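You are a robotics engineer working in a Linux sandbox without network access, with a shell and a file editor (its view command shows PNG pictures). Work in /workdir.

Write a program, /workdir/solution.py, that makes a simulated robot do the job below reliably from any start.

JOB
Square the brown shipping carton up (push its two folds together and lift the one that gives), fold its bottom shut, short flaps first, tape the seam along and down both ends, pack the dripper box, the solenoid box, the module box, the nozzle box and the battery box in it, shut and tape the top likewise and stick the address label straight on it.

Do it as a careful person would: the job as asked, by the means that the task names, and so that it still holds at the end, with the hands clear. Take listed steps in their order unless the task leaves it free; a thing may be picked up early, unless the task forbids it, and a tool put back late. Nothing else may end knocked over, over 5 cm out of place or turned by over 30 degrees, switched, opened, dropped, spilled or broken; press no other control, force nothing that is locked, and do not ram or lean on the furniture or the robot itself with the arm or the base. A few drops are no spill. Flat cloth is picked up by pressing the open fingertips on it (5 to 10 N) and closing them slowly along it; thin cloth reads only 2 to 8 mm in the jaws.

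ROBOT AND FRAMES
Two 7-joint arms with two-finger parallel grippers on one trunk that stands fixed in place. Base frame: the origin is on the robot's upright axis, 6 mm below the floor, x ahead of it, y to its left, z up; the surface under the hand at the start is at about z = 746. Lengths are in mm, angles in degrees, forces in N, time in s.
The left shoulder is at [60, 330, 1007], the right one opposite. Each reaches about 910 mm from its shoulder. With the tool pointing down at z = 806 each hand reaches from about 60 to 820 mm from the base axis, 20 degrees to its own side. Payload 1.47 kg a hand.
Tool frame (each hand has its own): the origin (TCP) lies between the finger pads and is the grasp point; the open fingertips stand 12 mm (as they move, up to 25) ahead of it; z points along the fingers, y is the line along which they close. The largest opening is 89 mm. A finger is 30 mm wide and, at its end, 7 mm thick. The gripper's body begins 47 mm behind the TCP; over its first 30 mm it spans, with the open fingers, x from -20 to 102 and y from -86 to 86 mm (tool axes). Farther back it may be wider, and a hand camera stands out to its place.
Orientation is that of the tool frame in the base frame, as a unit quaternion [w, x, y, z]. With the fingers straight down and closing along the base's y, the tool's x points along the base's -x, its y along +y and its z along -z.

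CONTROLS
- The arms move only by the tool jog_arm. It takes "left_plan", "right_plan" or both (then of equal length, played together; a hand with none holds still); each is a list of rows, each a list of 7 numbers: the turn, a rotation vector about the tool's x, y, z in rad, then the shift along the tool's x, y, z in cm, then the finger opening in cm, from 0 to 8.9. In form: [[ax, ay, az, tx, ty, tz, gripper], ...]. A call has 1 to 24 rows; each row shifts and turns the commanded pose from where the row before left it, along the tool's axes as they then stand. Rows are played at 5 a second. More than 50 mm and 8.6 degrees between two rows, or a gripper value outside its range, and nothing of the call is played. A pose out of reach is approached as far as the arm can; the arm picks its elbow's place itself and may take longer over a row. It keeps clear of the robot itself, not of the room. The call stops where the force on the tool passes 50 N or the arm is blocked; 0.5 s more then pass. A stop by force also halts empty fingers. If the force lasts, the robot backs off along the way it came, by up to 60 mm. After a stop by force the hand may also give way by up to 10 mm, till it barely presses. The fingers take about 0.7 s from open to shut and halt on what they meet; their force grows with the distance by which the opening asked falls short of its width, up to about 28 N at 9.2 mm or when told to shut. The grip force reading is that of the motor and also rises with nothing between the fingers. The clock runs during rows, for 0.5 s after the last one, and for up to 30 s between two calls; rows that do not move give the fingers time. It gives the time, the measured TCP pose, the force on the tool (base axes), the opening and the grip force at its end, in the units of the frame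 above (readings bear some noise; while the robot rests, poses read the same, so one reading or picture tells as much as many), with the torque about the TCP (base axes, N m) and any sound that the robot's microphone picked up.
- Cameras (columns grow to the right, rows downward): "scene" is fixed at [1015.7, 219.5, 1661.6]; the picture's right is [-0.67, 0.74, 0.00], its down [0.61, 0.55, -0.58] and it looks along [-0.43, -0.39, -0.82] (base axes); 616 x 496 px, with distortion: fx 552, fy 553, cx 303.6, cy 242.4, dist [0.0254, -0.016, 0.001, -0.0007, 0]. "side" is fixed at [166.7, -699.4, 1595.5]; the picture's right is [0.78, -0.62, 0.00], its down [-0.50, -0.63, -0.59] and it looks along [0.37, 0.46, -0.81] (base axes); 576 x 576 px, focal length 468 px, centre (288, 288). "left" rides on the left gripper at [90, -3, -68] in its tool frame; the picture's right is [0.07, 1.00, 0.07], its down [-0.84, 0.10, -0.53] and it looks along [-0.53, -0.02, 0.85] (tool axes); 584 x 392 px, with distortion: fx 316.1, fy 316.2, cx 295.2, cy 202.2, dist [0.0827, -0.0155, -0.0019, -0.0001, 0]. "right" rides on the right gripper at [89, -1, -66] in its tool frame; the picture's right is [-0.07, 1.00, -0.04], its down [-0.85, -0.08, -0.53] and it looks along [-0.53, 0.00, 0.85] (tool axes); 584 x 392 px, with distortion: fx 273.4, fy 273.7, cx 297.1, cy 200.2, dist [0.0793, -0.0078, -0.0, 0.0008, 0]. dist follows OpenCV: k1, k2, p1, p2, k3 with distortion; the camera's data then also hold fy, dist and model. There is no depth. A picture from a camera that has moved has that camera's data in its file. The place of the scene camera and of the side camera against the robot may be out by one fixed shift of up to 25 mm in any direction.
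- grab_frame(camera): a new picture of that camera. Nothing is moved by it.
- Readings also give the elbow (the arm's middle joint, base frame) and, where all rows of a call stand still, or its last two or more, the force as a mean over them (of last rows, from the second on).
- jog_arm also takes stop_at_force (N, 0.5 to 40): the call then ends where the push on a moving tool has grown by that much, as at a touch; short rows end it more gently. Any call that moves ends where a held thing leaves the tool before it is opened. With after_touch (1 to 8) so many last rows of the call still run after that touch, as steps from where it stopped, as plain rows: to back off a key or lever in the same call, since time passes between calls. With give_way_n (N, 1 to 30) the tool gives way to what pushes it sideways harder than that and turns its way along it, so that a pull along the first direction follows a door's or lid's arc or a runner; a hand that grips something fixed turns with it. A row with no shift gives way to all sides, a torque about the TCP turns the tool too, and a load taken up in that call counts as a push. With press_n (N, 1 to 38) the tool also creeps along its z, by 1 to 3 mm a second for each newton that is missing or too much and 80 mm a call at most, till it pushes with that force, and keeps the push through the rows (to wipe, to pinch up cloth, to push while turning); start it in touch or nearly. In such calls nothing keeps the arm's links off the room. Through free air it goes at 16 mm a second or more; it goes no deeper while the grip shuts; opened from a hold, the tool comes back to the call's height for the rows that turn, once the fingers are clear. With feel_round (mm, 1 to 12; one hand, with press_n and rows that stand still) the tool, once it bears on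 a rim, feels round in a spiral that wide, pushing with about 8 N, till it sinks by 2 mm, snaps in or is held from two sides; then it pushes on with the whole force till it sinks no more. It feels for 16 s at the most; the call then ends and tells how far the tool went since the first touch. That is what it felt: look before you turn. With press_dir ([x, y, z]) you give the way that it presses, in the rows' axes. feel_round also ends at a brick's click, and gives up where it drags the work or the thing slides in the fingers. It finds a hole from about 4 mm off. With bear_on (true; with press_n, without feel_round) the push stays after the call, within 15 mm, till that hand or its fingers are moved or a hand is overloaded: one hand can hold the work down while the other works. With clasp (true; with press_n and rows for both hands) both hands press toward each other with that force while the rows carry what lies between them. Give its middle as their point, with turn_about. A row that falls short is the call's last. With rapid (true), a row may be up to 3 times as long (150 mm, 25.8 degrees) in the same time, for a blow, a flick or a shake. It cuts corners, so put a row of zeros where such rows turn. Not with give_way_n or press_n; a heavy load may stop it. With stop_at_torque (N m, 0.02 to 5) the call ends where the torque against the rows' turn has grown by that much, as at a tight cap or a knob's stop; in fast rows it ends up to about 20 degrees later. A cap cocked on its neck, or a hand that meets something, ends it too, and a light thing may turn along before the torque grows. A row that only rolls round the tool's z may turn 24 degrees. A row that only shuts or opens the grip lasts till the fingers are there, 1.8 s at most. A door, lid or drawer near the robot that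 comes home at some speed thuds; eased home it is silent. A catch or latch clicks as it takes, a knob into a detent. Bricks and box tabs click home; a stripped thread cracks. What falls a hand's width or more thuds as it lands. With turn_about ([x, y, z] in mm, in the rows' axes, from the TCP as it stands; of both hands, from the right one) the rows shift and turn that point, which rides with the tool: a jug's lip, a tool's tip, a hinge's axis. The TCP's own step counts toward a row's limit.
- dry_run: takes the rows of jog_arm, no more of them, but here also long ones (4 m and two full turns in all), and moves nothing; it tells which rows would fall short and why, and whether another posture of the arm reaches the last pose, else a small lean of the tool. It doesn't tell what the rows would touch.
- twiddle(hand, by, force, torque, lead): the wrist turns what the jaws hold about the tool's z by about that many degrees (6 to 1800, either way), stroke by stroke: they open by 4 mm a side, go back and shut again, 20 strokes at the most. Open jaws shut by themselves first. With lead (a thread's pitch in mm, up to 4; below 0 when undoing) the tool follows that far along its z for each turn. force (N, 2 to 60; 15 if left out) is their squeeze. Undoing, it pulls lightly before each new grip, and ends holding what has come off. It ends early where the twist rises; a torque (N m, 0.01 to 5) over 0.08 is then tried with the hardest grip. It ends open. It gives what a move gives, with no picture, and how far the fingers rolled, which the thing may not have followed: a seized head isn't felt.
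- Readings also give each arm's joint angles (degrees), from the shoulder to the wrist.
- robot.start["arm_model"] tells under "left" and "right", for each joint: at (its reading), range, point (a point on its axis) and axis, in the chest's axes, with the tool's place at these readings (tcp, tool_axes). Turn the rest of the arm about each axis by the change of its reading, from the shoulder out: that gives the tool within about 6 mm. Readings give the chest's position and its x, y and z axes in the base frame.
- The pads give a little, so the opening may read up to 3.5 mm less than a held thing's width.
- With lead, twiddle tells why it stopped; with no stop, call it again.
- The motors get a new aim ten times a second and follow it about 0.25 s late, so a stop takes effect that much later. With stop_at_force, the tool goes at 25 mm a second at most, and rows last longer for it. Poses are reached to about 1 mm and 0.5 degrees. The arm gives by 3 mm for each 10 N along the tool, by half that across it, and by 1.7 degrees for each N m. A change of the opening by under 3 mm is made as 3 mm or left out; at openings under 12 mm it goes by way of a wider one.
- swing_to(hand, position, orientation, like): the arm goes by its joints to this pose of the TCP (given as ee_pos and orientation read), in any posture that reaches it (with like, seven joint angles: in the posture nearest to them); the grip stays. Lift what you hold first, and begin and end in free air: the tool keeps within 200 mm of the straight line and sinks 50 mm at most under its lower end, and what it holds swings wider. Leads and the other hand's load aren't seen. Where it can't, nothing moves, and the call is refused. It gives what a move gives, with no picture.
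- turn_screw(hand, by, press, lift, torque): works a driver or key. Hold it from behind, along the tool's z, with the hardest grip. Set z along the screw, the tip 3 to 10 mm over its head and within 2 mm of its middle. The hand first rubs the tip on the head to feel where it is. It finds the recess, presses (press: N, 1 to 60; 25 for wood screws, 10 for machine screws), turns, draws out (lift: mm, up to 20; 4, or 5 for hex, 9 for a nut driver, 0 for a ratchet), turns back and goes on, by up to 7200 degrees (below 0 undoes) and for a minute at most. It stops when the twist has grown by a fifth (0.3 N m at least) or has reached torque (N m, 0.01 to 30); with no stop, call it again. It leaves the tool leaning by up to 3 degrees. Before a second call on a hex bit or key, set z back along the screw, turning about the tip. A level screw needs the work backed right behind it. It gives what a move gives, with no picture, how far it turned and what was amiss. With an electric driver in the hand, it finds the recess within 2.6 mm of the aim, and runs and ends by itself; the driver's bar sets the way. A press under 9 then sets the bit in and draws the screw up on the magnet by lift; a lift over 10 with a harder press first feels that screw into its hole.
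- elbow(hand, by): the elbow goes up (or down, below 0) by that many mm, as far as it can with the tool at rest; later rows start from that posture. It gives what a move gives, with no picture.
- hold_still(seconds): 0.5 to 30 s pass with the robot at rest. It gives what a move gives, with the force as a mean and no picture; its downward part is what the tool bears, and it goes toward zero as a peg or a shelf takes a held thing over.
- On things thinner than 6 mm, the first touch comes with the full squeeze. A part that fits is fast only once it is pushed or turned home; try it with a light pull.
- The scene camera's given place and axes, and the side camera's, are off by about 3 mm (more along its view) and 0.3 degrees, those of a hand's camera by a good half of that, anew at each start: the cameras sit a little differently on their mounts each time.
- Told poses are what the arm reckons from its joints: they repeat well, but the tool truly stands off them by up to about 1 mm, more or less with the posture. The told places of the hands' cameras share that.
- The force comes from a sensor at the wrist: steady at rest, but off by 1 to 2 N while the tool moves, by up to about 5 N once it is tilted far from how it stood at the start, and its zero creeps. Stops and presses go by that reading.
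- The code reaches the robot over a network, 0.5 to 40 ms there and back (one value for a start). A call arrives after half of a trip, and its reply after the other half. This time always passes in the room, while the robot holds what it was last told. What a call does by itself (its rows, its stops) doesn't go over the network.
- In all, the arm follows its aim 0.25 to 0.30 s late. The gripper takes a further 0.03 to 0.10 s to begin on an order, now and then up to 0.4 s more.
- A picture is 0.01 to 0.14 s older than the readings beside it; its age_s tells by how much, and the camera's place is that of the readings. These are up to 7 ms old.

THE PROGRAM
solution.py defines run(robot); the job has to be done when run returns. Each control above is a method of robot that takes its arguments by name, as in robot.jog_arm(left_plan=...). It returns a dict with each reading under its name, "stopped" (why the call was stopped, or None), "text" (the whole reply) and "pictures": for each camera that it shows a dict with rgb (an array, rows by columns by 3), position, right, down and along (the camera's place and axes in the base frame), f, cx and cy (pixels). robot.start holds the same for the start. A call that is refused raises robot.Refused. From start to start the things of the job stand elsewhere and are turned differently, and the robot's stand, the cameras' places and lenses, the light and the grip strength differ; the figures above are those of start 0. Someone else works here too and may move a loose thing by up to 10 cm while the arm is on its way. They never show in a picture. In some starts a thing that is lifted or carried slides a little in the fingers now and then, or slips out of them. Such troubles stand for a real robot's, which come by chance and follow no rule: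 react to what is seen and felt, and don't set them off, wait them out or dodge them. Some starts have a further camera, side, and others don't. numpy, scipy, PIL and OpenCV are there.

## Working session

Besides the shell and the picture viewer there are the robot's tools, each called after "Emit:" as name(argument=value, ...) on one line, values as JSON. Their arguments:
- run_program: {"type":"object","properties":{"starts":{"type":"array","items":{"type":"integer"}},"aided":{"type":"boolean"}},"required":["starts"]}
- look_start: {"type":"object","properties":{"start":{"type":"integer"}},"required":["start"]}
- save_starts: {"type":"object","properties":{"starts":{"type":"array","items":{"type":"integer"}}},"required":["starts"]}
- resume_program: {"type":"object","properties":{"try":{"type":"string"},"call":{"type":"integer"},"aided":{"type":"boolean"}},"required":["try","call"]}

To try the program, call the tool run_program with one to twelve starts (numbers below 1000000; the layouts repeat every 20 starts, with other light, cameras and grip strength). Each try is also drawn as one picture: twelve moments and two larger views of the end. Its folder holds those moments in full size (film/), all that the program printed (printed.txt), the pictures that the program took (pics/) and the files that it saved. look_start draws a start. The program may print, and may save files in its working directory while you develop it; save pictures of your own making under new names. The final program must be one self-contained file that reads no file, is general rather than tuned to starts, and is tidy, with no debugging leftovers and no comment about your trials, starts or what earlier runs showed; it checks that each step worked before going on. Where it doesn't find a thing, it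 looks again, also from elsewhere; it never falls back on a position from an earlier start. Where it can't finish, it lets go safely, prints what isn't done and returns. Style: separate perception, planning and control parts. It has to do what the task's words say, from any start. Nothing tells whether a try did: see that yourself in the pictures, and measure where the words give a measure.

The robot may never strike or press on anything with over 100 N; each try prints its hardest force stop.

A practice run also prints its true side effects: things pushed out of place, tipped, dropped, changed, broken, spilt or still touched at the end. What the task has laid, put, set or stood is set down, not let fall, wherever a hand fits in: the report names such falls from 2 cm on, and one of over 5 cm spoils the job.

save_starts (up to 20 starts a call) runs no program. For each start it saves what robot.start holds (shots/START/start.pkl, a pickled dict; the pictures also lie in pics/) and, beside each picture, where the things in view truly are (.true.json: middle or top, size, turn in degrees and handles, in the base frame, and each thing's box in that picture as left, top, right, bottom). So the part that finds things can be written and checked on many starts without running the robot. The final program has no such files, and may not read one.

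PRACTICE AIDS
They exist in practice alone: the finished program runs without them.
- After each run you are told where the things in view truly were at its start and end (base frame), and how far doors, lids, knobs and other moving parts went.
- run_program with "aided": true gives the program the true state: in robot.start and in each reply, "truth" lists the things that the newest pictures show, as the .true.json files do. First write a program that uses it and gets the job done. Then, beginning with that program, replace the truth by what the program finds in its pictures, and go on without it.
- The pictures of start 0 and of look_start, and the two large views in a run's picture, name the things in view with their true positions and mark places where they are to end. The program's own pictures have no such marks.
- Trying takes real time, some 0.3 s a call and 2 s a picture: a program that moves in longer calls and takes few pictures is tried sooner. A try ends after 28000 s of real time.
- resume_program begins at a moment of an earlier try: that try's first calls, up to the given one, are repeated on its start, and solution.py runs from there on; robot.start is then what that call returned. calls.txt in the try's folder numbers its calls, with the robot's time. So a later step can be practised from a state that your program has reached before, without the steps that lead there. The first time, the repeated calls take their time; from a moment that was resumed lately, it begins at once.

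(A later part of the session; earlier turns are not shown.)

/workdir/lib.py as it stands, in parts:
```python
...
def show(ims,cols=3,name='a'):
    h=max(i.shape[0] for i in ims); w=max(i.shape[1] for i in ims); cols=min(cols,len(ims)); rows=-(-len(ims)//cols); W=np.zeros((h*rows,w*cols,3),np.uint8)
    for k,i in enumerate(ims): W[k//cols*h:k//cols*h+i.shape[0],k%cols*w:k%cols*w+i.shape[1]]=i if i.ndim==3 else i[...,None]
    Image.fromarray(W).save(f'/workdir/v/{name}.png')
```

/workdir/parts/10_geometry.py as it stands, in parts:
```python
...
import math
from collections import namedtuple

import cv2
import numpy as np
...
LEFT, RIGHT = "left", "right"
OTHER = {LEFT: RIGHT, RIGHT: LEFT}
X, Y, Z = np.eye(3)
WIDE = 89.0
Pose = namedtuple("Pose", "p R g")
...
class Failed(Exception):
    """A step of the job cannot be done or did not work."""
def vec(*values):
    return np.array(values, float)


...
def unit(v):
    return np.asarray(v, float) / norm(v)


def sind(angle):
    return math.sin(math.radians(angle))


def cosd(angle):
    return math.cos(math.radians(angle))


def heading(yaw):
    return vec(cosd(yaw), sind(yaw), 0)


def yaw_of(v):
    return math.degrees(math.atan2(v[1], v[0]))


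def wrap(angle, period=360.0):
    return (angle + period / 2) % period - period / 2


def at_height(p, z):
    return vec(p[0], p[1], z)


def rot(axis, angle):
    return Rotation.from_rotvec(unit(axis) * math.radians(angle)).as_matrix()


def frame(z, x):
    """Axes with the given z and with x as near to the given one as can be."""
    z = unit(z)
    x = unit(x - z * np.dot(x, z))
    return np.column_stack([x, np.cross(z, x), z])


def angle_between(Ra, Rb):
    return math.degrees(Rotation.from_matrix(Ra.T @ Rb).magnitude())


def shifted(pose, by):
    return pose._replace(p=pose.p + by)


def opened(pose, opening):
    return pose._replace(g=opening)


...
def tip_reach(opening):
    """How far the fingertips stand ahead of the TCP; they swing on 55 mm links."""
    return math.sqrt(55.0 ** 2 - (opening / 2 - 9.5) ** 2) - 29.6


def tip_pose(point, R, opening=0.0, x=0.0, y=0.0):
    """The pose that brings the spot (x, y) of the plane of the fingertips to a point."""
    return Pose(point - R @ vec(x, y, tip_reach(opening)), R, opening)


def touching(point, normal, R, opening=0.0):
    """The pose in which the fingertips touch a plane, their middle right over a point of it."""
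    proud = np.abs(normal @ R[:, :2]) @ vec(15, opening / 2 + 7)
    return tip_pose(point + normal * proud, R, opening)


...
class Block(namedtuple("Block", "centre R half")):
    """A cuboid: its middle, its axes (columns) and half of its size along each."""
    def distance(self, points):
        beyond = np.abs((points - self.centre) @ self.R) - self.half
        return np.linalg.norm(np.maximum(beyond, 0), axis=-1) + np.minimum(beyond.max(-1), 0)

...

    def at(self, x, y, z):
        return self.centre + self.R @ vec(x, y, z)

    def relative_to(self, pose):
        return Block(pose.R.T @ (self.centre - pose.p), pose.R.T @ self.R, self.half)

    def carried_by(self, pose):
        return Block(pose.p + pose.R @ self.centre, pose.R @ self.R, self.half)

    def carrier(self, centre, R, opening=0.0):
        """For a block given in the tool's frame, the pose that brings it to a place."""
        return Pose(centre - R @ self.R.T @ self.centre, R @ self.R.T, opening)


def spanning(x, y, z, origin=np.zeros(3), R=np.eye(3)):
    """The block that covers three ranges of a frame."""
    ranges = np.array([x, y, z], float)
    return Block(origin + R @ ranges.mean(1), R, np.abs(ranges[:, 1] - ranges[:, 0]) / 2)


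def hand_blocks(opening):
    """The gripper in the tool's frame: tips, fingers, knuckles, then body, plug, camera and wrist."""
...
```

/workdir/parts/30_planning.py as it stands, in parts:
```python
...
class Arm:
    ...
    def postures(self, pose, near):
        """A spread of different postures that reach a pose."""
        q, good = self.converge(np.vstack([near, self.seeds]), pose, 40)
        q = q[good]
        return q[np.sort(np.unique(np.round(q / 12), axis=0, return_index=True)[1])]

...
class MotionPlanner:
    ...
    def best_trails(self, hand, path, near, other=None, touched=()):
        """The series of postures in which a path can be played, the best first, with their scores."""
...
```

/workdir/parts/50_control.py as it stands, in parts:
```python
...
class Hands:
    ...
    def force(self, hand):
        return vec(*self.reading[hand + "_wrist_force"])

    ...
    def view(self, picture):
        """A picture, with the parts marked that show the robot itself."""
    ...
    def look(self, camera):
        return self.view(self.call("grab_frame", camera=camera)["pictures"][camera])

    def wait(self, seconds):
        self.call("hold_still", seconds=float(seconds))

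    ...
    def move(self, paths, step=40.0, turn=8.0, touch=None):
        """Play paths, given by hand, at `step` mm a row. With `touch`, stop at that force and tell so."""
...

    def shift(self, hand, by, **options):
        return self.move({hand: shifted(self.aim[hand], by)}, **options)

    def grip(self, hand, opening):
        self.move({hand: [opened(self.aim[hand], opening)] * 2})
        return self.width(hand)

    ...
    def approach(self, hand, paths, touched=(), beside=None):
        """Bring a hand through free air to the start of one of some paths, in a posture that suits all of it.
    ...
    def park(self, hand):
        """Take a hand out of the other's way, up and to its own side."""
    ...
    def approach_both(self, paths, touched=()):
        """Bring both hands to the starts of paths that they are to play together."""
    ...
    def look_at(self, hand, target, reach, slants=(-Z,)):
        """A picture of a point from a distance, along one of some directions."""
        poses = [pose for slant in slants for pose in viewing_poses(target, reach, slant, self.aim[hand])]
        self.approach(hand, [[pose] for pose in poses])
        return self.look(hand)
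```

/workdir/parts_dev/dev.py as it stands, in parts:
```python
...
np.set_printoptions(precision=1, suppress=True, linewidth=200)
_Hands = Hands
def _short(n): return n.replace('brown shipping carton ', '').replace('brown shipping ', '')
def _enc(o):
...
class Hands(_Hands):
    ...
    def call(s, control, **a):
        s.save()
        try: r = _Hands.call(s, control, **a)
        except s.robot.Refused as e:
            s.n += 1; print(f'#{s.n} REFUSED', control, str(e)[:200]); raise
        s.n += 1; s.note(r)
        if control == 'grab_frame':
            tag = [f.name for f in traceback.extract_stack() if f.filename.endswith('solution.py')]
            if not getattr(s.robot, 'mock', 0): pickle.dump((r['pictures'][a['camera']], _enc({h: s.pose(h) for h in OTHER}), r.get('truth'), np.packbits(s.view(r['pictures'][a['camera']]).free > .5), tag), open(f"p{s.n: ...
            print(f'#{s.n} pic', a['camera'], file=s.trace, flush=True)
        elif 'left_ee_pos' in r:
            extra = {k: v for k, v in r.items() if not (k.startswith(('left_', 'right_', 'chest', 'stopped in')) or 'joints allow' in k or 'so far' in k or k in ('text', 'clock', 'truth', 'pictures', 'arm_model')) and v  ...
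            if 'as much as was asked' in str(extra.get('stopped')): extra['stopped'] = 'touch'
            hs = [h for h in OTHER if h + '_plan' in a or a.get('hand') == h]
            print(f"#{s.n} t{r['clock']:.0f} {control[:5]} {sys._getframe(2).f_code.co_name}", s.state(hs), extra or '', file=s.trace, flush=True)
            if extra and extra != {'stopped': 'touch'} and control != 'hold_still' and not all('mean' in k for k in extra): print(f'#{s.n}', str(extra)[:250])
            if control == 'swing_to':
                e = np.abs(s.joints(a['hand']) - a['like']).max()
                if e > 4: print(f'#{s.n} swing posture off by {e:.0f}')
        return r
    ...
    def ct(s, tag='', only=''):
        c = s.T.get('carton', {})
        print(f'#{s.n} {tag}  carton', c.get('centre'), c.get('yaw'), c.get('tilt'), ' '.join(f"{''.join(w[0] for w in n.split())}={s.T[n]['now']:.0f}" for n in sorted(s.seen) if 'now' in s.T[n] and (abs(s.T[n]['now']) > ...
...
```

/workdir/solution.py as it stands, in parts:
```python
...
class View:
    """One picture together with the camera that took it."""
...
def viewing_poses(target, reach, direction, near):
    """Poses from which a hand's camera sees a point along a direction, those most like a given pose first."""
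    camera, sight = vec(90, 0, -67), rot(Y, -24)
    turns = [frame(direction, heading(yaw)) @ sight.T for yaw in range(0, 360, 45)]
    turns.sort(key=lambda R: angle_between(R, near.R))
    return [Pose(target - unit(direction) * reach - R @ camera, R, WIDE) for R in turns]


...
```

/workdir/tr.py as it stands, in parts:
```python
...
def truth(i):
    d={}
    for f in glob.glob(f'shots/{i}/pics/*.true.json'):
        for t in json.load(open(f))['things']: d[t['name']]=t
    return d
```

```bash
cd /workdir
python3 - <<'E'
p='parts/10_geometry.py'; s=open(p).read()
s=s.rstrip()+'''


# The carton's frame lies in the middle of its four walls: x along the seam, from left to right, z up.
END, SIDE, LID = 112.0, 92.0, 48.0
FLAP, SHORT_HINGE, LONG_HINGE = 90.0, 42.0, 46.0
LYING, STANDING, UPRIGHT = 93.0, 137.0, 49.0
FLAT_HALF = vec(201, 137, 6)

# The tape gun's frame, as it lies: x along the handle toward the roller, z down.
GUN_HALF, GUN_GRIP, GUN_ROLL, GUN_ROLLER = vec(154, 63, 29), vec(-58, 16.5, 0), vec(38, -9, 0), vec(143, 52, 0)

# The label's x runs from its free end toward the back of the feeder.
LABEL_HALF, FEEDER_HALF = vec(57, 45.5, 0.2), vec(59, 60, 37.5)

BOX_SIZES = {"dripper": vec(80, 50, 40), "solenoid": vec(75, 44, 44), "module": vec(70, 45, 34),
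             "nozzle": vec(65, 42, 30), "battery": vec(60, 54, 22)}


def placed(point, z, yaw, half):
    return Block(at_height(point, z), rot(Z, yaw), half)


def carton_at(point, z, yaw):
    return placed(point, z, yaw, vec(END + 2, SIDE + 2, LID))


'''
s=s.replace('''    def at(self, x, y, z):''','''    @property
    def yaw(self):
        return yaw_of(self.R[:, 0])

    def at(self, x, y, z):''')
s=s.replace("X, Y, Z = np.eye(3)","OUTWARD = {LEFT: -1, RIGHT: 1}\nX, Y, Z = np.eye(3)")
s=s.replace("from collections import namedtuple\n","from collections import namedtuple\nfrom functools import partial\n")
open(p,'w').write(s)

p='parts/30_planning.py'; s=open(p).read()
s=s.rstrip()+'''

    def margin(self, paths, touched=()):
        """How safely the arms could play paths, given by hand, in their best postures."""
        least = np.inf
        for hand, path in paths.items():
            least = min(least, max(self.best_trails(hand, path, self.arms[hand].rest, None, touched)[1], default=0))
            if least <= 0:
                break
        return least

    def safest(self, variants, touched=()):
        """The first list of stages that leaves a good margin, or else the one that leaves the most."""
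        rated = []
        for stages in variants:
            rated.append((self.margin(whole(stages), touched), stages))
            if rated[-1][0] >= 18:
                break
        return max(rated, key=lambda pair: pair[0], default=(0, None))


'''
open(p,'w').write(s)

p='parts/50_control.py'; s=open(p).read()
s=s.replace('''    def shift(self, hand''','''    def play(self, *stages):
        """Play stages one after the other, and tell whether a touch ended them."""
        return any(self.move(stage.paths, step=stage.step, touch=stage.touch) for stage in stages)

    def bear(self, hand, direction, force, unloaded, travel):
        """Creep till a hand pushes with a force. Unlike a stop at a touch, this keeps the other hand's push."""
        gone = 0.0
        for _ in range(16):
            missing = force - (unloaded - self.force(hand)) @ direction
            if abs(missing) < 0.2 * force:
                return
            step = 3.0 if missing > 0.85 * force else float(np.clip(missing / 1.8, -4, 4))
            gone += step
            if gone > travel:
                break
            self.shift(hand, direction * step)
        raise Failed(f"the {hand} hand finds nothing firm to press on")

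    def shift(self, hand''')
open(p,'w').write(s)
E
cat > parts/40_moves.py <<'E'
Stage = namedtuple("Stage", "paths step touch", defaults=(40.0, None))
Stage.__doc__ = "Paths by hand, played together at `step` mm a row; a force of `touch` ends them."


def whole(stages):
    paths = {}
    for stage in stages:
        for hand, path in stage.paths.items():
            paths.setdefault(hand, []).extend(path)
    return paths


def both(pose_of, *arguments):
    """The same path for either hand: one pose for each tuple of arguments."""
    return {hand: [pose_of(hand, *values) for values in arguments] for hand in OTHER}


def sweep(first, last, step=10):
    return np.linspace(first, last, 1 + math.ceil(abs(last - first) / step))


def leaning(x, lean):
    """Tool axes with the fingers down, tipped by an angle toward x, the side of the camera."""
    return frame(x * sind(lean) - Z * cosd(lean), x)


def viewing_poses(target, reach, direction, near):
    """Poses from which a hand's camera sees a point along a direction, those most like a given pose first."""
    camera, sight = vec(90, 0, -67), rot(Y, -24)
    turns = [frame(direction, heading(yaw)) @ sight.T for yaw in range(0, 360, 45)]
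    turns.sort(key=lambda R: angle_between(R, near.R))
    return [Pose(target - unit(direction) * reach - R @ camera, R, WIDE) for R in turns]


def hand_gap(pose, blocks):
    """The least distance between the gripper and some blocks."""
    parts = hand_blocks(pose.g)
    points = pose.p + np.vstack([part.points(10 if i < 4 else 25) for i, part in enumerate(parts)]) @ pose.R.T
    return min((block.distance(points).min() for block in blocks), default=np.inf)


def squaring_stages(flat, slide, flips):
    """Push the folds together, lift the right one, and bend the walls past square so that they stay up.

    The carton slides to the right as it rises, which leaves the left hand room to lean away from it.
    """
    u, v = flat.R[:, 0], flat.R[:, 1]

    def finger(hand, angle, along, up, tilt):
        fold = flat.at(slide * min(1, (1 - cosd(angle)) / (1 - cosd(80))) - flat.half[0], 0, 2 - flat.half[2])
        R = rot(v, OUTWARD[hand] * tilt) @ frame(-Z, v * flips[hand])
        return tip_pose(fold + u * along + Z * up, R, y=-7 * OUTWARD[hand] * np.sign(R[:, 1] @ u))

    def at_fold(hand, angle, squeeze=0, above=0):
        if hand == RIGHT:
            return finger(hand, angle, 222 + 180 * cosd(angle) - squeeze, 180 * sind(angle) - 6 + above, 0)
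        tilt = np.clip(angle - 35, 0, 45)
        return finger(hand, angle, squeeze, 14 * sind(tilt) + above, tilt)

    def at_wall(angle, radius=None, tilt=None):
        radius, tilt = radius or 150 - (angle - 108) * 0.3, tilt or min(55, 150 - angle)
        return finger(RIGHT, 90, 222 + radius * cosd(angle), radius * sind(angle), tilt)

    return [
        Stage(both(at_fold, (2, -7, 90), (2, -7, 16))),
        Stage(both(at_fold, (2, -7)), 5, 5),
        Stage(both(at_fold, (2, 15)), 4),
        Stage(both(at_fold, (5, 15), (8, 14), (12, 10), (16, 7), (20, 4), (30, 2)), 5),
        Stage(both(at_fold, *[(angle,) for angle in sweep(35, 80, 5)]), 12),
        Stage({RIGHT: [at_wall(80, 174, tilt) for tilt in (15, 30, 45)] + [
            at_wall(angle, radius, 45) for angle, radius in ((85, 168), (90, 162), (95, 160), (100, 158), (105, 155))]}, 10),
        Stage({LEFT: [at_fold(LEFT, 80, -10)], RIGHT: [at_wall(108)]}, 4),
        Stage({LEFT: [at_fold(LEFT, 80, -80, 65), at_fold(LEFT, 80, -130, 210)]}),
        Stage({RIGHT: [at_wall(angle) for angle in sweep(110, 140, 5)]}, 10),
        Stage({RIGHT: [at_wall(angle) for angle in sweep(135, 70, 5)]}, 14)]


def tipping_stages(start, goal, level, azimuth, turn, flip):
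    """Clasp the carton by its end walls, lift it, tip it about its length and set it down."""

    def clasp(hand, share, z, gap):
        u = heading(start.yaw + wrap(goal.yaw - start.yaw) * share)
        up = rot(-u, azimuth + turn * share) @ Z
        centre = at_height(start.centre + (goal.centre - start.centre) * share, z)
        return tip_pose(centre + OUTWARD[hand] * u * (END + 1 + gap), frame(-OUTWARD[hand] * u - up, up * flip), 60, x=15 * flip)

    first, high, last = start.centre[2], level + 180, goal.centre[2]
    return [
        Stage(both(clasp, (0, first + 70, 50), (0, first, 22))),
        Stage(both(clasp, (0, first, -7)), 6),
        Stage(both(clasp, (0, first + 10, -7), *[(share, high, -7) for share in np.linspace(0, 1, 16)], (1, last + 7, -7)), 15),
        Stage(both(clasp, (1, last - 10, -7)), 3, 2),
        Stage(both(clasp, (1, last, 14)), 7),
        Stage(both(clasp, (1, last + 15, 25), (1, last + 70, 50)))]


def tipping_variants(start, goal, level, turn):
    """Ways to tip the carton; hands that end low stay nearly upright, to keep the knuckles off the bench."""
    ends = (30, 15) if goal.centre[2] - level < LYING - 10 else (60, 45, 30) if turn > 0 else (30, 45, 60)
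    return [tipping_stages(start, goal, level, math.copysign(end, turn) - turn, turn, flip) for flip in (-1, 1) for end in ends]


class Flaps:
    """Poses for folding the upper flaps of the carton and for holding them shut."""

    def __init__(self, carton):
        self.carton = carton
        self.u, self.n = carton.R[:, 0], carton.R[:, 1]
        self.low = leaning(self.u * cosd(33) - self.n * sind(33), 55)

    def face(self, out, angle, radius, along=0):
        """A point on the outside of the flap of the wall that faces `out`, and the normal there."""
        reach, hinge = (END, SHORT_HINGE) if abs(out @ self.u) > 0.5 else (SIDE, LONG_HINGE)
        normal = out * cosd(angle) + Z * sind(angle)
        return (self.carton.at(along, 0, hinge) + out * reach + (Z * cosd(angle) - out * sind(angle)) * radius + 2 * normal,
                normal)

    def short(self, hand, angle, above=0):
        R = leaning(self.u, 28 if hand == LEFT else -15)
        return shifted(touching(*self.face(OUTWARD[hand] * self.u, angle, 60), R), Z * above)

    def across_short(self, above):
        """Wide open over both short flaps, leaning back from the far long flap."""
        R = leaning(self.n, 22)
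        return shifted(touching(self.carton.at(0, 15, SHORT_HINGE + 2), Z, R, WIDE), Z * above - self.n * min(above, 60) * 0.4)

    def far(self, angle, above=0):
        return shifted(touching(*self.face(self.n, angle, 62 - max(angle - 45, 0) * 0.2, -65), self.low), Z * above)

    def near(self, angle, above=0, lean=0):
        """The jaws straddle the near flap's edge, so that they end on both sides of the seam."""
        R, opening = leaning(self.u, lean), 40 if angle > 0 else 70
        point = self.face(-self.n, angle, 70, 50)[0] + Z * (above + 15 * abs(sind(lean)))
        return tip_pose(point, R, opening, y=-opening / 2 * np.sign(R[:, 1] @ self.n))

    def on_seam(self, above):
        return tip_pose(self.carton.at(-80, 0, LID + above), self.low, 56, x=-15)

    def on_corner(self, above):
        return tip_pose(self.carton.at(-80, 66, LID + above), self.low, 0, x=-15)

    def holding_path(self):
        return [self.far(90, 25), self.on_seam(25), self.on_seam(-4), self.on_seam(20), self.on_corner(20),
                self.on_corner(-4), self.on_corner(90)]

    def creasing_stages(self, angle):
        return [Stage(both(self.short, (-22, 80), (-22,))),
                Stage(both(self.short, *[(a,) for a in sweep(-10, angle)]), 10),
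                Stage(both(self.short, *[(a,) for a in sweep(angle, 40, 20)], (40, 100)))]

    def closing_stages(self):
        """The right hand keeps the short flaps down till the far long flap has come over them."""
        return [Stage({LEFT: [self.far(-22, 85), self.far(-22)], RIGHT: [self.across_short(135), self.across_short(55)]}),
                Stage({RIGHT: [self.across_short(-7)]}, 10),
                Stage({LEFT: [self.far(angle) for angle in sweep(-10, 45)]}, 8, 14),
                Stage({LEFT: [self.far(50)], RIGHT: [self.across_short(60)]}, 20),
                Stage({RIGHT: [shifted(self.across_short(135), self.u * 40)]}),
                Stage({LEFT: [self.far(angle) for angle in sweep(55, 90)]}, 8)]

    def last_stages(self, lean):
        return [Stage({RIGHT: [self.near(-28, 70, lean), self.near(-28, 8, lean)]}),
                Stage({RIGHT: [self.near(angle, 0, lean) for angle in sweep(-10, 90)] + [self.near(90, -2, lean)]}, 8)]


def gun_grasps(gun):
    """The hand leans toward the handle's end, so that the handle comes to rest under the gripper."""
    return [Pose(gun.at(*GUN_GRIP), leaning(gun.R[:, 0], lean), 56) for lean in (44, 36, 28)]


def gun_balls(held):
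    spots = ((38, -9, 62), (100, 30, 32), (138, 45, 32), (-100, 15, 22), (-135, 15, 22))
    return np.array([[*held.at(x, y, 0), radius] for x, y, radius in spots])


class TapeRun:
    """The way of the gun's roller: up the right wall, along the seam and down the left wall.

    A place on it is the distance to the left of the carton's middle, the height over the lid,
    and the slope of the handle.
    """

    WALL, TOP, TAB, STEEP, SHALLOW = END + 14, 12.0, -55.0, 85, 42

    def __init__(self, carton, held):
        self.carton, self.held = carton, held
        self.ahead = -carton.R[:, 0]

    def pose(self, along, up, slope):
        x = -self.ahead * cosd(slope) - Z * sind(slope)
        y = self.ahead * sind(slope) - Z * cosd(slope)
        R = np.column_stack([x, y, np.cross(x, y)])
        return self.held.carrier(self.carton.at(-along, 0, LID + up) - R @ GUN_ROLLER, R)

    def place(self, pose):
        offset = self.held.carried_by(pose).at(*GUN_ROLLER) - self.carton.at(0, 0, LID)
        return offset @ self.ahead, offset[2]

    def lead_in(self):
        return [self.pose(-self.WALL - gap, up, self.STEEP) for gap, up in ((55, 40), (30, self.TAB), (7, self.TAB))]

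    def climb(self, wall):
        places = ((wall, -2), (wall + 4, 4), (wall + 12, 7), (-85, 7))
        return [self.pose(along, up, self.STEEP) for along, up in places]

    def first_half(self, top):
        return [self.pose(10, top, self.STEEP)]

    def second_half(self, top):
        places = ((105, top), (118, 8), (127, 2), (133, -8), (133, -18))
        return ([self.pose(10 + 95 * share, top, self.STEEP + (self.SHALLOW - self.STEEP) * share) for share in np.arange(1, 8) / 8]
                + [self.pose(along, up, self.SHALLOW) for along, up in places])

    def descent(self, wall):
        return [self.pose(wall, self.TAB, self.SHALLOW)]

    def cut(self):
        """Raising the handle while going back over the carton draws the blade through the tape."""
        return [self.pose(*place) for place in ((150, self.TAB, self.SHALLOW), (150, -20, self.SHALLOW), (165, 30, self.SHALLOW),
                                                (150, 70, self.STEEP), (-60, 80, self.STEEP))]

    def path(self):
        return (self.lead_in() + self.climb(-self.WALL) + self.first_half(7) + self.second_half(7)
                + self.descent(self.WALL) + self.cut())


class Packing:
    """Where the boxes go, and how the hand gets there between the raised flaps.

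    The camera points along the carton. The hand then fits only with its fingertips in a small range,
    which shifts with its lean, so some boxes are pushed to their places after they are set down.
    """

    def __init__(self, carton, packed):
        self.carton, self.packed = carton, packed
        self.floor = 8 - LID

    def target(self, name, half):
        aside = SIDE - 5 - half[1]
        along, across = {"dripper": (53, 0), "solenoid": (-42, aside), "module": (-42, -aside),
                         "nozzle": (-42, 0), "battery": (-42, -3)}[name]
        under = 2 * self.packed["nozzle"].half[2] if name == "battery" else 0
        return vec(along, across, self.floor + under + half[2])

    def setting_pose(self, name, held, opening):
        """The pose that sets a held box down as near to its place as the hand fits."""
        R = self.carton.R @ rot(Z, 0 if held.R[0, 0] > 0 else 180)
        pose = held.carrier(self.carton.at(*self.target(name, held.half)), R, opening)
        tips = (pose.p + pose.R[:, 2] * tip_reach(opening) - self.carton.centre) @ self.carton.R
        middle = vec(2.1 * math.degrees(math.asin(pose.R[:, 2] @ self.carton.R[:, 0])) - 26, 0, tips[2])
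        play = vec(16, SIDE - 59 - 0.38 * opening, 0)
        return shifted(pose, self.carton.R @ (np.clip(tips, middle - play, middle + play) - tips))

    def overhead(self, pose):
        return pose._replace(p=at_height(pose.p, self.carton.centre[2] + STANDING + 75))

    def pushing_path(self, name, box):
        """Over the box, down behind it and onward with shut fingers; None if it needs no push."""
        here = (box.centre - self.carton.centre) @ self.carton.R
        way = self.target(name, box.half) - here
        axis = int(abs(way[1]) > abs(way[0]))
        if abs(way[axis]) < 8:
            return None
        ahead = np.eye(3)[axis] * np.sign(way[axis])

        def finger(advance, height):
            along, across, _ = here + ahead * (advance - box.half[axis] - (15, 13)[axis])
            R = leaning(self.carton.R[:, 0], (along + 26) / 2.1)
            return touching(self.carton.at(along, across, self.floor + height), Z, R)

        over, length = 2 * box.half[2] + 10, abs(way[axis])
        return [finger(-6, over), finger(-6, 6), finger(length, 6), finger(length - 8, 6), finger(length - 20, over)]


def box_grasps(box, neighbours, leans, crosswise=False):
    """Grips across a box's width, or its length, for which the fingers have room."""
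    grasps = []
    for lean, axis, sign, offset in itertools.product(leans, (0, 1) if crosswise else (0,), (1, -1), (0, -12, 12)):
        x, width = box.R[:, axis] * sign, 2 * box.half[1 - axis]
        if lean > 20 and not crosswise:
            offset = -12 - offset / 3
        spot = box.at(0, 0, max(3 - box.half[2], box.half[2] - 27)) + x * offset
        pose = touching(spot, Z, leaning(x, lean), min(width, WIDE))
        for opening in (min(width + 22, WIDE), width + 13, width + 7):
            if width + 7 <= opening <= WIDE and hand_gap(opened(pose, opening), neighbours) > 2:
                grasps.append(opened(pose, opening))
                break
    return grasps


def label_grasps(label):
    """Nearly level grips on the end of the label that stands out of the feeder."""
    x, y = label.R[:, 0], label.R[:, 1]
    return [tip_pose(label.at(17 - label.half[0], 0, 0), frame(x * cosd(pitch) - Z * sind(pitch), y * side))
            for pitch in (14, 22) for side in (1, -1)]


E
cat > parts/60_job.py <<'E'
# ======================================================================================
# THE JOB
# ======================================================================================

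NEAR_CARTON = ("carton", "bench")


class Job:
    """The steps of the job, and what is known about the things on the bench."""

    def __init__(self, hands):
        self.hands, self.planner, self.obstacles = hands, hands.planner, hands.planner.obstacles
        self.level = self.front = self.flat = self.carton = self.label = None
        self.packed, self.done = {}, []

    def steps(self):
        return [("survey the bench", self.survey), ("square the carton", self.square),
                ("stand the carton up", self.stand_up), ("fold the bottom shut", partial(self.fold, 120, 3)),
                ("tape the bottom", self.tape), ("turn the carton over", self.turn_over),
                *[(f"pack the {name} box", partial(self.pack, name)) for name in BOX_SIZES],
                ("fold the top shut", partial(self.fold, 104, 9)), ("tape the top", self.tape),
                ("stick the label on", self.stick_label)]

    def things(self, *left_out):
        """The blocks of what stands on the bench."""
        return [block for name, block in self.obstacles.items() if name not in ("bench", "mast", *left_out)]

    def note_carton(self, carton, shut=False):
        height = carton.centre[2] - self.level
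        width, top = (STANDING, SIDE + 2) if abs(height - LYING) < 10 else (SIDE + 4, LID if shut else STANDING)
        self.carton = carton
        self.obstacles["carton"] = spanning((-END - 4, END + 4), (-width, width), (-height, top), carton.centre, carton.R)

    # ---- erecting and turning the carton ----

    def square(self):
        hands, flat, slide = self.hands, self.flat, 130
        flips = [{LEFT: left, RIGHT: right} for left in (1, -1) for right in (1, -1)]
        stages = self.planner.safest((squaring_stages(flat, slide, flip) for flip in flips), list(self.obstacles))[1]
        hands.approach_both(whole(stages), list(self.obstacles))
        if hands.play(*stages[:2]):
            raise Failed("a finger has met something beside the fold")
        hands.play(*stages[2:-1])
        hands.wait(14)
        hands.play(stages[-1])
        self.note_carton(carton_at(flat.at(slide + END - flat.half[0], 0, 0), self.level + LYING, flat.yaw))
        self.locate_carton(LEFT, "tube")

    def tip(self, goal, turn):
        hands, u = self.hands, self.carton.R[:, 0]
        stages = self.planner.safest(tipping_variants(self.carton, goal, self.level, turn), NEAR_CARTON)[1]
        reach, squeeze, carry, land, release, leave = stages
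        hands.approach_both(whole(stages), NEAR_CARTON)
        hands.play(reach)
        unloaded = hands.force(RIGHT) - hands.force(LEFT)
        hands.play(squeeze)
        if (hands.force(RIGHT) - hands.force(LEFT) - unloaded) @ u < 8:
            raise Failed("the hands have no hold of the carton")
        hands.play(carry, land)
        hands.move({hand: shifted(hands.aim[hand], goal.R[:, 0] * OUTWARD[hand] * 6) for hand in OTHER}, step=3)
        hands.play(release, leave)
        self.note_carton(goal)

    def stand_up(self):
        self.tip(self.work_place(), 90)
        self.locate_carton(RIGHT, "open")

    def turn_over(self):
        lying, upright = (carton_at(self.carton.centre, self.level + height, self.carton.yaw) for height in (LYING, UPRIGHT))
        turn = max((-90, 90), key=lambda turn: min(
            18, *(self.planner.safest(tipping_variants(start, goal, self.level, turn), NEAR_CARTON)[0]
                  for start, goal in ((self.carton, lying), (lying, upright)))))
        self.tip(lying, turn)
        self.tip(upright, turn)
        self.locate_carton(LEFT, "open")
        self.hands.park(RIGHT)

    # ---- shutting and taping ----

    def fold(self, crease_angle, crease_time):
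        """Fold the upper flaps shut. The left hand is left holding them."""
        hands, flaps = self.hands, Flaps(self.carton)
        creasing, closing = flaps.creasing_stages(crease_angle), flaps.closing_stages()
        hands.approach_both(whole(creasing), NEAR_CARTON)
        hands.play(*creasing[:-1])
        hands.wait(crease_time)
        hands.play(creasing[-1])

        hands.approach_both(whole(closing + [Stage({LEFT: flaps.holding_path()})]), NEAR_CARTON)
        self.unloaded = hands.force(LEFT)
        if hands.play(*closing):
            raise Failed("the far flap is jammed")
        hands.bear(LEFT, -Z, 12, self.unloaded, 12)

        variants = [flaps.last_stages(lean) for lean in (0, -15, 15)]
        hands.play(*variants[hands.approach(RIGHT, [whole(stages)[RIGHT] for stages in variants], (*NEAR_CARTON, LEFT))])
        hands.move({LEFT: [flaps.far(90, 25), flaps.on_seam(25), flaps.on_seam(0)]}, step=15)
        hands.bear(LEFT, -Z, 13, self.unloaded, 12)
        hands.shift(RIGHT, Z * 70 + flaps.u * 40)
        self.note_carton(self.carton, shut=True)
        self.locate_carton(RIGHT, "shut")

    def take_gun(self):
        """Pick the gun up; returns the grasp, and the gun as it lay."""
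        hands = self.hands
        gun = self.locate_gun()
        grasps = gun_grasps(gun)
        grasp = grasps[hands.approach(RIGHT, [[shifted(pose, Z * 110), pose] for pose in grasps], ("gun", "bench"))]
        hands.move({RIGHT: shifted(grasp, Z * 40)})
        if hands.move({RIGHT: grasp}, step=10, touch=8):
            raise Failed("the fingers have come down on the tape gun")
        if not 12 < hands.grip(RIGHT, 0) < 32:
            raise Failed("the fingers have missed the tape gun")
        del self.obstacles["gun"]
        hands.shift(RIGHT, Z * 12, step=3)
        hands.shift(RIGHT, Z * 100, step=25)
        return opened(grasp, 0), gun

    def return_gun(self, grasp, gun):
        hands = self.hands
        hands.approach(RIGHT, [[shifted(grasp, Z * 110), grasp]], ("bench",))
        hands.move({RIGHT: shifted(grasp, Z * 25)}, step=20)
        hands.move({RIGHT: shifted(grasp, -Z * 6)}, step=5, touch=7)
        hands.grip(RIGHT, 60)
        self.planner.loads[RIGHT], self.obstacles["gun"] = None, gun
        hands.shift(RIGHT, Z * 110)

    def tape(self):
        hands, flaps = self.hands, Flaps(self.carton)
        grasp, gun = self.take_gun()
        held = gun.relative_to(Pose(gun.at(*GUN_GRIP), leaning(gun.R[:, 0], 46), 0))
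        self.planner.loads[RIGHT] = gun_balls(held)
        hands.approach(RIGHT, [TapeRun(self.carton, held).path()], (*NEAR_CARTON, LEFT))
        way = TapeRun(self.carton, self.gun_in_hand(held))
        hands.bear(LEFT, -Z, 14, self.unloaded, 12)

        hands.move({RIGHT: way.lead_in()}, step=25)
        unloaded = hands.force(RIGHT)
        hands.bear(RIGHT, way.ahead, 4.5, unloaded, 25)
        hands.move({RIGHT: way.climb(way.place(hands.aim[RIGHT])[0])}, step=6)
        hands.bear(RIGHT, -Z, 7, unloaded, 10)
        top = way.place(hands.aim[RIGHT])[1]
        hands.move({RIGHT: way.first_half(top)}, step=8)

        hands.move({LEFT: [flaps.on_seam(20), flaps.on_corner(20), flaps.on_corner(0)]}, step=18)
        hands.bear(LEFT, -Z, 14, self.unloaded, 14)
        hands.move({RIGHT: way.second_half(top)}, step=7)
        hands.bear(RIGHT, -way.ahead, 4.5, hands.force(RIGHT), 22)
        hands.move({RIGHT: way.descent(way.place(hands.aim[RIGHT])[0])}, step=6)
        hands.move({RIGHT: way.cut()}, step=20)
        hands.move({LEFT: flaps.on_corner(90)})
        self.return_gun(grasp, gun)
        self.locate_carton(LEFT, "taped")

    # ---- packing ----

    def lift_box(self, name, grasp):
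        """From above a box, grip it and lift it; returns the box in the tool's frame."""
        hands, box = self.hands, self.obstacles[name]
        hands.move({LEFT: shifted(grasp, Z * 45)})
        if hands.move({LEFT: grasp}, step=10, touch=6):
            raise Failed(f"the fingers have come down on something at the {name} box")
        held = box.relative_to(grasp)
        if abs(hands.grip(LEFT, 0) + 2 - 2 * np.abs(held.R[1]) @ held.half) > 6:
            raise Failed(f"the fingers have missed the {name} box")
        del self.obstacles[name]
        self.planner.loads[LEFT] = np.array([[*held.at(side * held.half[0] / 2, 0, 0), 34] for side in (-1, 1)])
        hands.shift(LEFT, Z * 10, step=5)
        hands.shift(LEFT, Z * 100, step=30)
        return held

    def set_box_down(self, pose):
        """Lower the held box to a pose, till it stands, and let go of it."""
        hands = self.hands
        hands.move({LEFT: opened(shifted(pose, Z * 50), 0)}, step=30)
        stood = hands.move({LEFT: opened(shifted(pose, -Z * 10), 0)}, step=10, touch=3)
        if not stood or hands.pose(LEFT).p[2] > pose.p[2] + 8:
            raise Failed("the box does not come to stand where it should")
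        hands.grip(LEFT, pose.g)
        self.planner.loads[LEFT] = None

    def pack(self, name):
        hands, packing = self.hands, Packing(self.carton, self.packed)
        box = self.locate_box(name)
        grasps = box_grasps(box, self.things(name), (25, 12, 0, -10) if name == "dripper" else (0, -10))
        grasp = grasps[hands.approach(LEFT, [[shifted(pose, Z * 110), pose] for pose in grasps], list(self.obstacles))]
        held = self.lift_box(name, grasp)
        pose = packing.setting_pose(name, held, 2 * box.half[1] + 7)
        push = packing.pushing_path(name, held.carried_by(pose)) or []
        hands.approach(LEFT, [[opened(packing.overhead(pose), 0), pose] + push], NEAR_CARTON)
        self.set_box_down(pose)
        hands.shift(LEFT, Z * 42, step=20)
        if push:
            hands.move({LEFT: [opened(hands.aim[LEFT], 0), push[0]]}, step=20)
            if hands.move({LEFT: push[1]}, step=10, touch=5):
                raise Failed(f"there is no room to push the {name} box")
            hands.move({LEFT: push[2:]}, step=10)
        hands.move({LEFT: packing.overhead(hands.aim[LEFT])})
        self.packed[name] = Block(self.carton.at(*packing.target(name, box.half)), self.carton.R, box.half)
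        self.check_packed()

    # ---- labelling ----

    def stick_label(self):
        raise Failed("not written")


E
cat > parts_dev/aided.py <<'E'
_Job = Job
class Job(_Job):
    def tb(s, n, half=None):
        t = s.hands.T[n]; return Block(vec(*t['centre']), rot(Z, t['yaw']), vec(*t['size']) / 2 if half is None else half)
    def locate_carton(s, hand, state):
        b = s.hands; top = s.obstacles['carton'].at(0, 0, s.obstacles['carton'].half[2])
        out = s.carton.R[:, 0] * OUTWARD[hand]
        b.look_at(hand, top, 300, [X * .15 - out * .25 - Z, X * .3 - out * .4 - Z]); b.ct(state)
        if getattr(b.robot, 'mock', 0): return
        f = vec(*b.T['carton']['centre']); yaw = s.carton.yaw + wrap(b.T['carton']['yaw'] - s.carton.yaw, 180)
        if state != 'tube': n = heading(yaw + 90); f = f + n * 91 * np.sign((s.carton.centre - f) @ n)
        c = carton_at(f, s.carton.centre[2], yaw); print('   off', (c.centre - s.carton.centre) @ c.R, round(yaw - s.carton.yaw, 1), 'carton' in b.seen, 'z', f[2] - s.level)
        s.note_carton(c, state in ('shut', 'taped'))
    def truegun(s):
        g = s.tb('red tape gun', GUN_HALF); return g._replace(R=g.R @ rot(X, 180))
    def locate_gun(s):
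        s.hands.look_at(RIGHT, s.obstacles['gun'].centre, 340, [X * .2 - Z]); s.obstacles['gun'] = s.truegun(); return s.obstacles['gun']
    def gun_in_hand(s, held):
        b = s.hands; b.look(RIGHT); g = held.carried_by(b.pose(RIGHT)); print('gun in hand off', (vec(*b.T['red tape gun']['centre']) - g.centre) @ g.R, 'red tape gun' in b.seen); return held
    def locate_box(s, name):
        p = s.obstacles[name].centre; d = unit(at_height(p - s.planner.arms[LEFT].shoulder, 0))
        s.hands.look_at(LEFT, p, 320, [-Z, d * .4 - Z]); s.obstacles[name] = s.tb(name + ' box'); return s.obstacles[name]
    def check_packed(s):
        b = s.hands; s.locate_carton(LEFT, 'open')
        for n in s.packed: print('  ', n, (vec(*b.T[n + ' box']['centre']) - s.packed[n].centre) @ s.carton.R, round(wrap(b.T[n + ' box']['yaw'] - s.carton.yaw, 180)), end='')
        print()
E
cat > parts_dev/main.py <<'E'
def start_job(b):
    j = Job(b)
    if b.jobstate: j.__dict__.update(b.jobstate)
    b.job = j; return j
def main(b):
    j = start_job(b)
    for name, step in j.steps():
        if name in j.done: continue
        step(); j.done.append(name); print(f"== #{b.n} t{b.reading['clock']:.0f} cpu{time.process_time():.0f} {name}")
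        if UNTIL and UNTIL in name: break
E
cat > b <<'E'
#!/bin/bash
# [UNTIL=word] ./b "devfile ..." [try call]
( cat parts/*.py; echo "RESUME = ('$2', ${3:-0}); UNTIL = '$UNTIL'"; cat parts_dev/dev.py parts_dev/main.py; for f in $1; do cat parts_dev/$f.py; done ) > solution.py; python3 -m py_compile solution.py
E
cat >> lib.py <<'E'
def pics(d,tag=None):
    o=[]
    for f in sorted(glob.glob(f'/workdir/runs/{d}/p[0-9]*.pkl')):
        x=pickle.load(open(f,'rb'))
        if tag and tag not in x[4]: continue
        v=View(x[0]); v.free=np.unpackbits(x[3])[:v.free.size].reshape(v.free.shape).astype(np.float32); v.truth={t['name'].replace('brown shipping carton ','').replace('brown shipping ',''):t for t in x[2] or []}; v.poses={h:Pose(*p[2]) for h,p in x[1].items()}; v.file=f; v.tag=x[4]; o.append(v)
    return o
E
python3 - <<'E'
from lib import *
ims=[]
for k in (0,4,5,6):
    for v in pics(f'030_start{k}'): ims.append(cv2.resize((v.rgb*(.6+.4*v.free[...,None])+60*(1-v.free[...,None])*X).clip(0,255).astype(np.uint8),None,fx=.8,fy=.8,interpolation=cv2.INTER_AREA))
show(ims,3)
print(pics('030_start4')[2].truth.get('leaflet'))
E
```

```text
Traceback (most recent call last):
  File "<stdin>", line 5, in <module>
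  File "/workdir/lib.py", line 18, in show
    h=max(i.shape[0] for i in ims); w=max(i.shape[1] for i in ims); cols=min(cols,len(ims)); rows=-(-len(ims)//cols); W=np.zeros((h*rows,w*cols,3),np.uint8)
ValueError: max() iterable argument is empty
```

View /workdir/v/a.png

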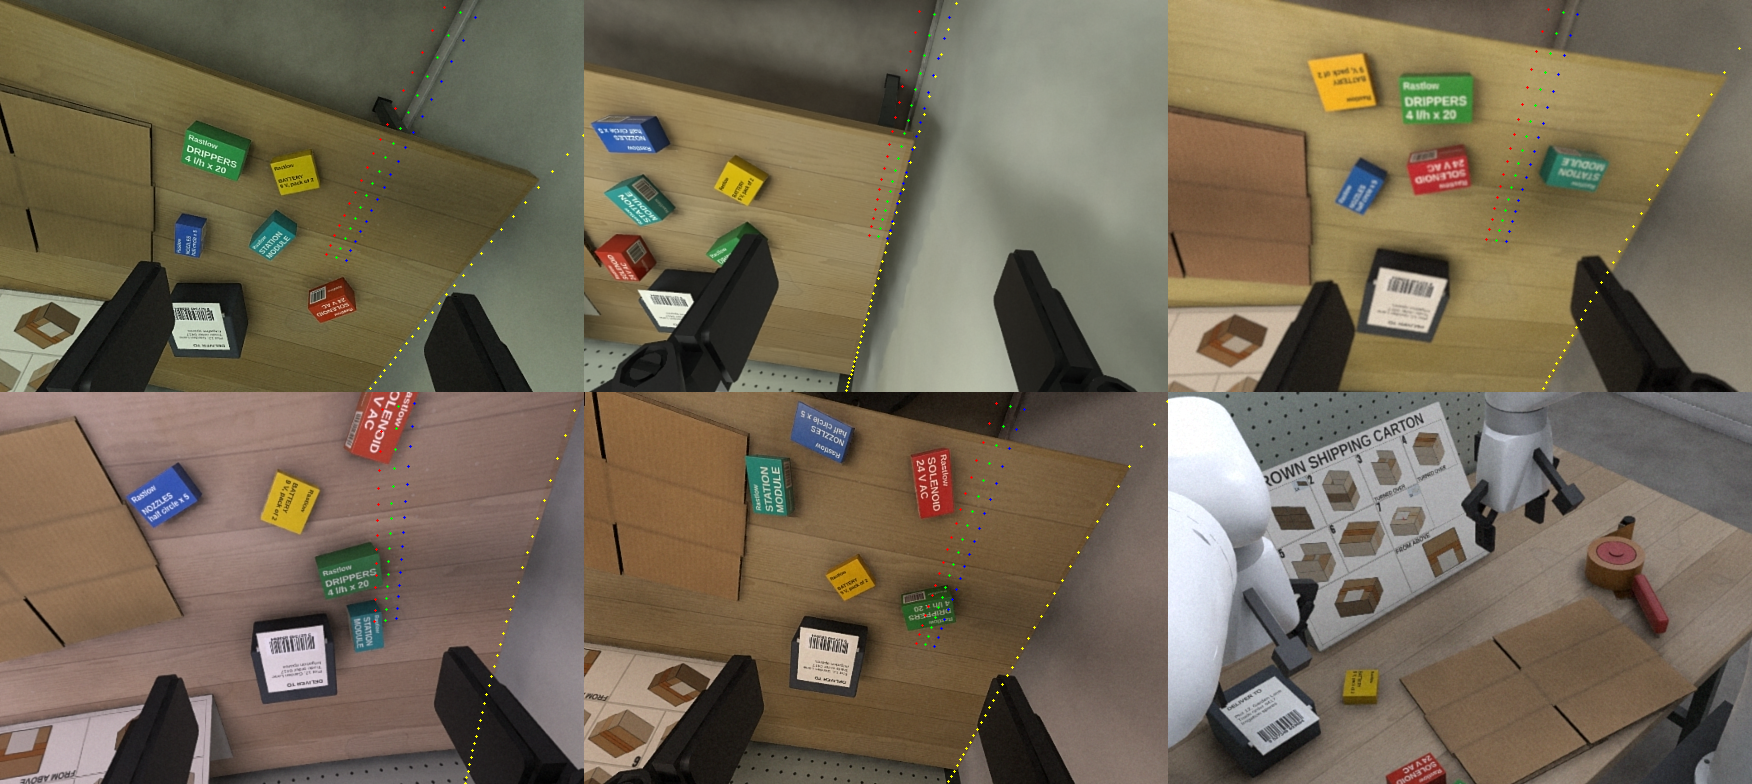

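```bash
cd /workdir && ls runs/030_start0 runs/030_start0/pics runs/029_start36; cat runs/030_start0/trace.txt | cut -c1-150; cat runs/030_start0/pics/00[1-9]*left.json | head -c 600; df -h . | tail -1
```

```text
runs/029_start36:
calls.txt
film
film.png
p0204_side.pkl
p0206_side.pkl
p0209_side.pkl
p0222_side.pkl
p0225_left.pkl
pics
printed.txt
solution.py
st2.pkl
trace.txt

runs/030_start0:
calls.txt
film
film.png
pics
printed.txt
solution.py
st2.pkl
trace.txt

runs/030_start0/pics:
000_left.json
000_left.png
000_right.json
000_right.png
000_scene.json
000_scene.png
000_side.json
000_side.png
002_right.json
002_right.png
004_left.json
004_left.png
007_right.json
007_right.png
#1 t2 jog_a approach | r [ 495.1 -218.8 1104.9] e[52.  24.1  6.8] a48 F[-0.5  0.2  0.2] w88.8 
#2 pic right
#3 t4 jog_a approach | l [ 494.6  239.1 1104.4] e[121.6 121.7  18.8] a48 F[0.2 0.1 0.5] w88.8 
#4 pic left
#5 t7 jog_a approach | r [ 494.2 -568.9 1104.3] e[  -0.3 -349.8    0.4] a0 F[0.  0.5 0.6] w88.8 
#6 pic right
{"position": [444.4, 198.4, 1196.8], "right": [-0.7539, 0.6379, -0.1572], "down": [0.6007, 0.7662, 0.2283], "along": [0.2661, 0.0777, -0.9608], "f": 316.1, "cx": 295.2, "cy": 202.2, "fy": 316.2, "dist": [0.0827, -0.0155, -0.0019, -0.0001, 0], "model": "radial", "age_s": 0.085}/dev/vda        252G  2.0G   80G   3% /
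```

```bash
cd /workdir && sed -i "s/getattr(s.robot, 'mock', 0)/MOCK/; s/getattr(b.robot, 'mock', 0)/MOCK/" parts_dev/*.py && sed -i "s/^_Hands = Hands/_Hands = Hands; MOCK = 'mock' in sys.argv[0]/" parts_dev/dev.py && python3 - <<'E'
from lib import *
import json
from types import SimpleNamespace as NS
for d in sorted(glob.glob('runs/030_*')):
    f=open(d+'/st2.pkl','rb'); pickle.load(f); recs={}
    try:
        while 1: x=pickle.load(f); recs[x[0]]=x[1]
    except EOFError: pass
    ns=[(int(l.split()[0][1:]),l.split()[2]) for l in open(d+'/trace.txt') if ' pic ' in l]
    js=[j for j in sorted(glob.glob(d+'/pics/*.json')) if '/000_' not in j and 'true' not in j]
    h=Hands(NS(start=start(int(d.split('start')[1]))))
    for (n,c),j in zip(ns,js):
        p=json.load(open(j)); p['rgb']=np.array(Image.open(j[:-4]+'png').convert('RGB')); h.reading=recs[n][6]
        pickle.dump((p,{k:('','',list(h.pose(k))) for k in OTHER},list(recs[max(recs)][1].values()),np.packbits(h.view(p).free>.5),['survey']),open(f'{d}/p{n:04d}_{c}.pkl','wb'))
ims=[]
for k in (0,4,5,6):
    for v in pics(f'030_start{k}'): ims.append(cv2.resize((v.rgb*(.6+.4*v.free[...,None])+60*(1-v.free[...,None])*X).clip(0,255).astype(np.uint8),None,fx=.8,fy=.8,interpolation=cv2.INTER_AREA))
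show(ims,3)
print(pics('030_start4')[2].truth.get('leaflet'))
E
```

```text
{'name': 'leaflet', 'centre': [765.0, -389.0, 882.0], 'size': [420.0, 193.0, 265.0], 'yaw': -95.0, 'tilt': 0, 'foot_top_z': [749.0, 1014.0]}
```

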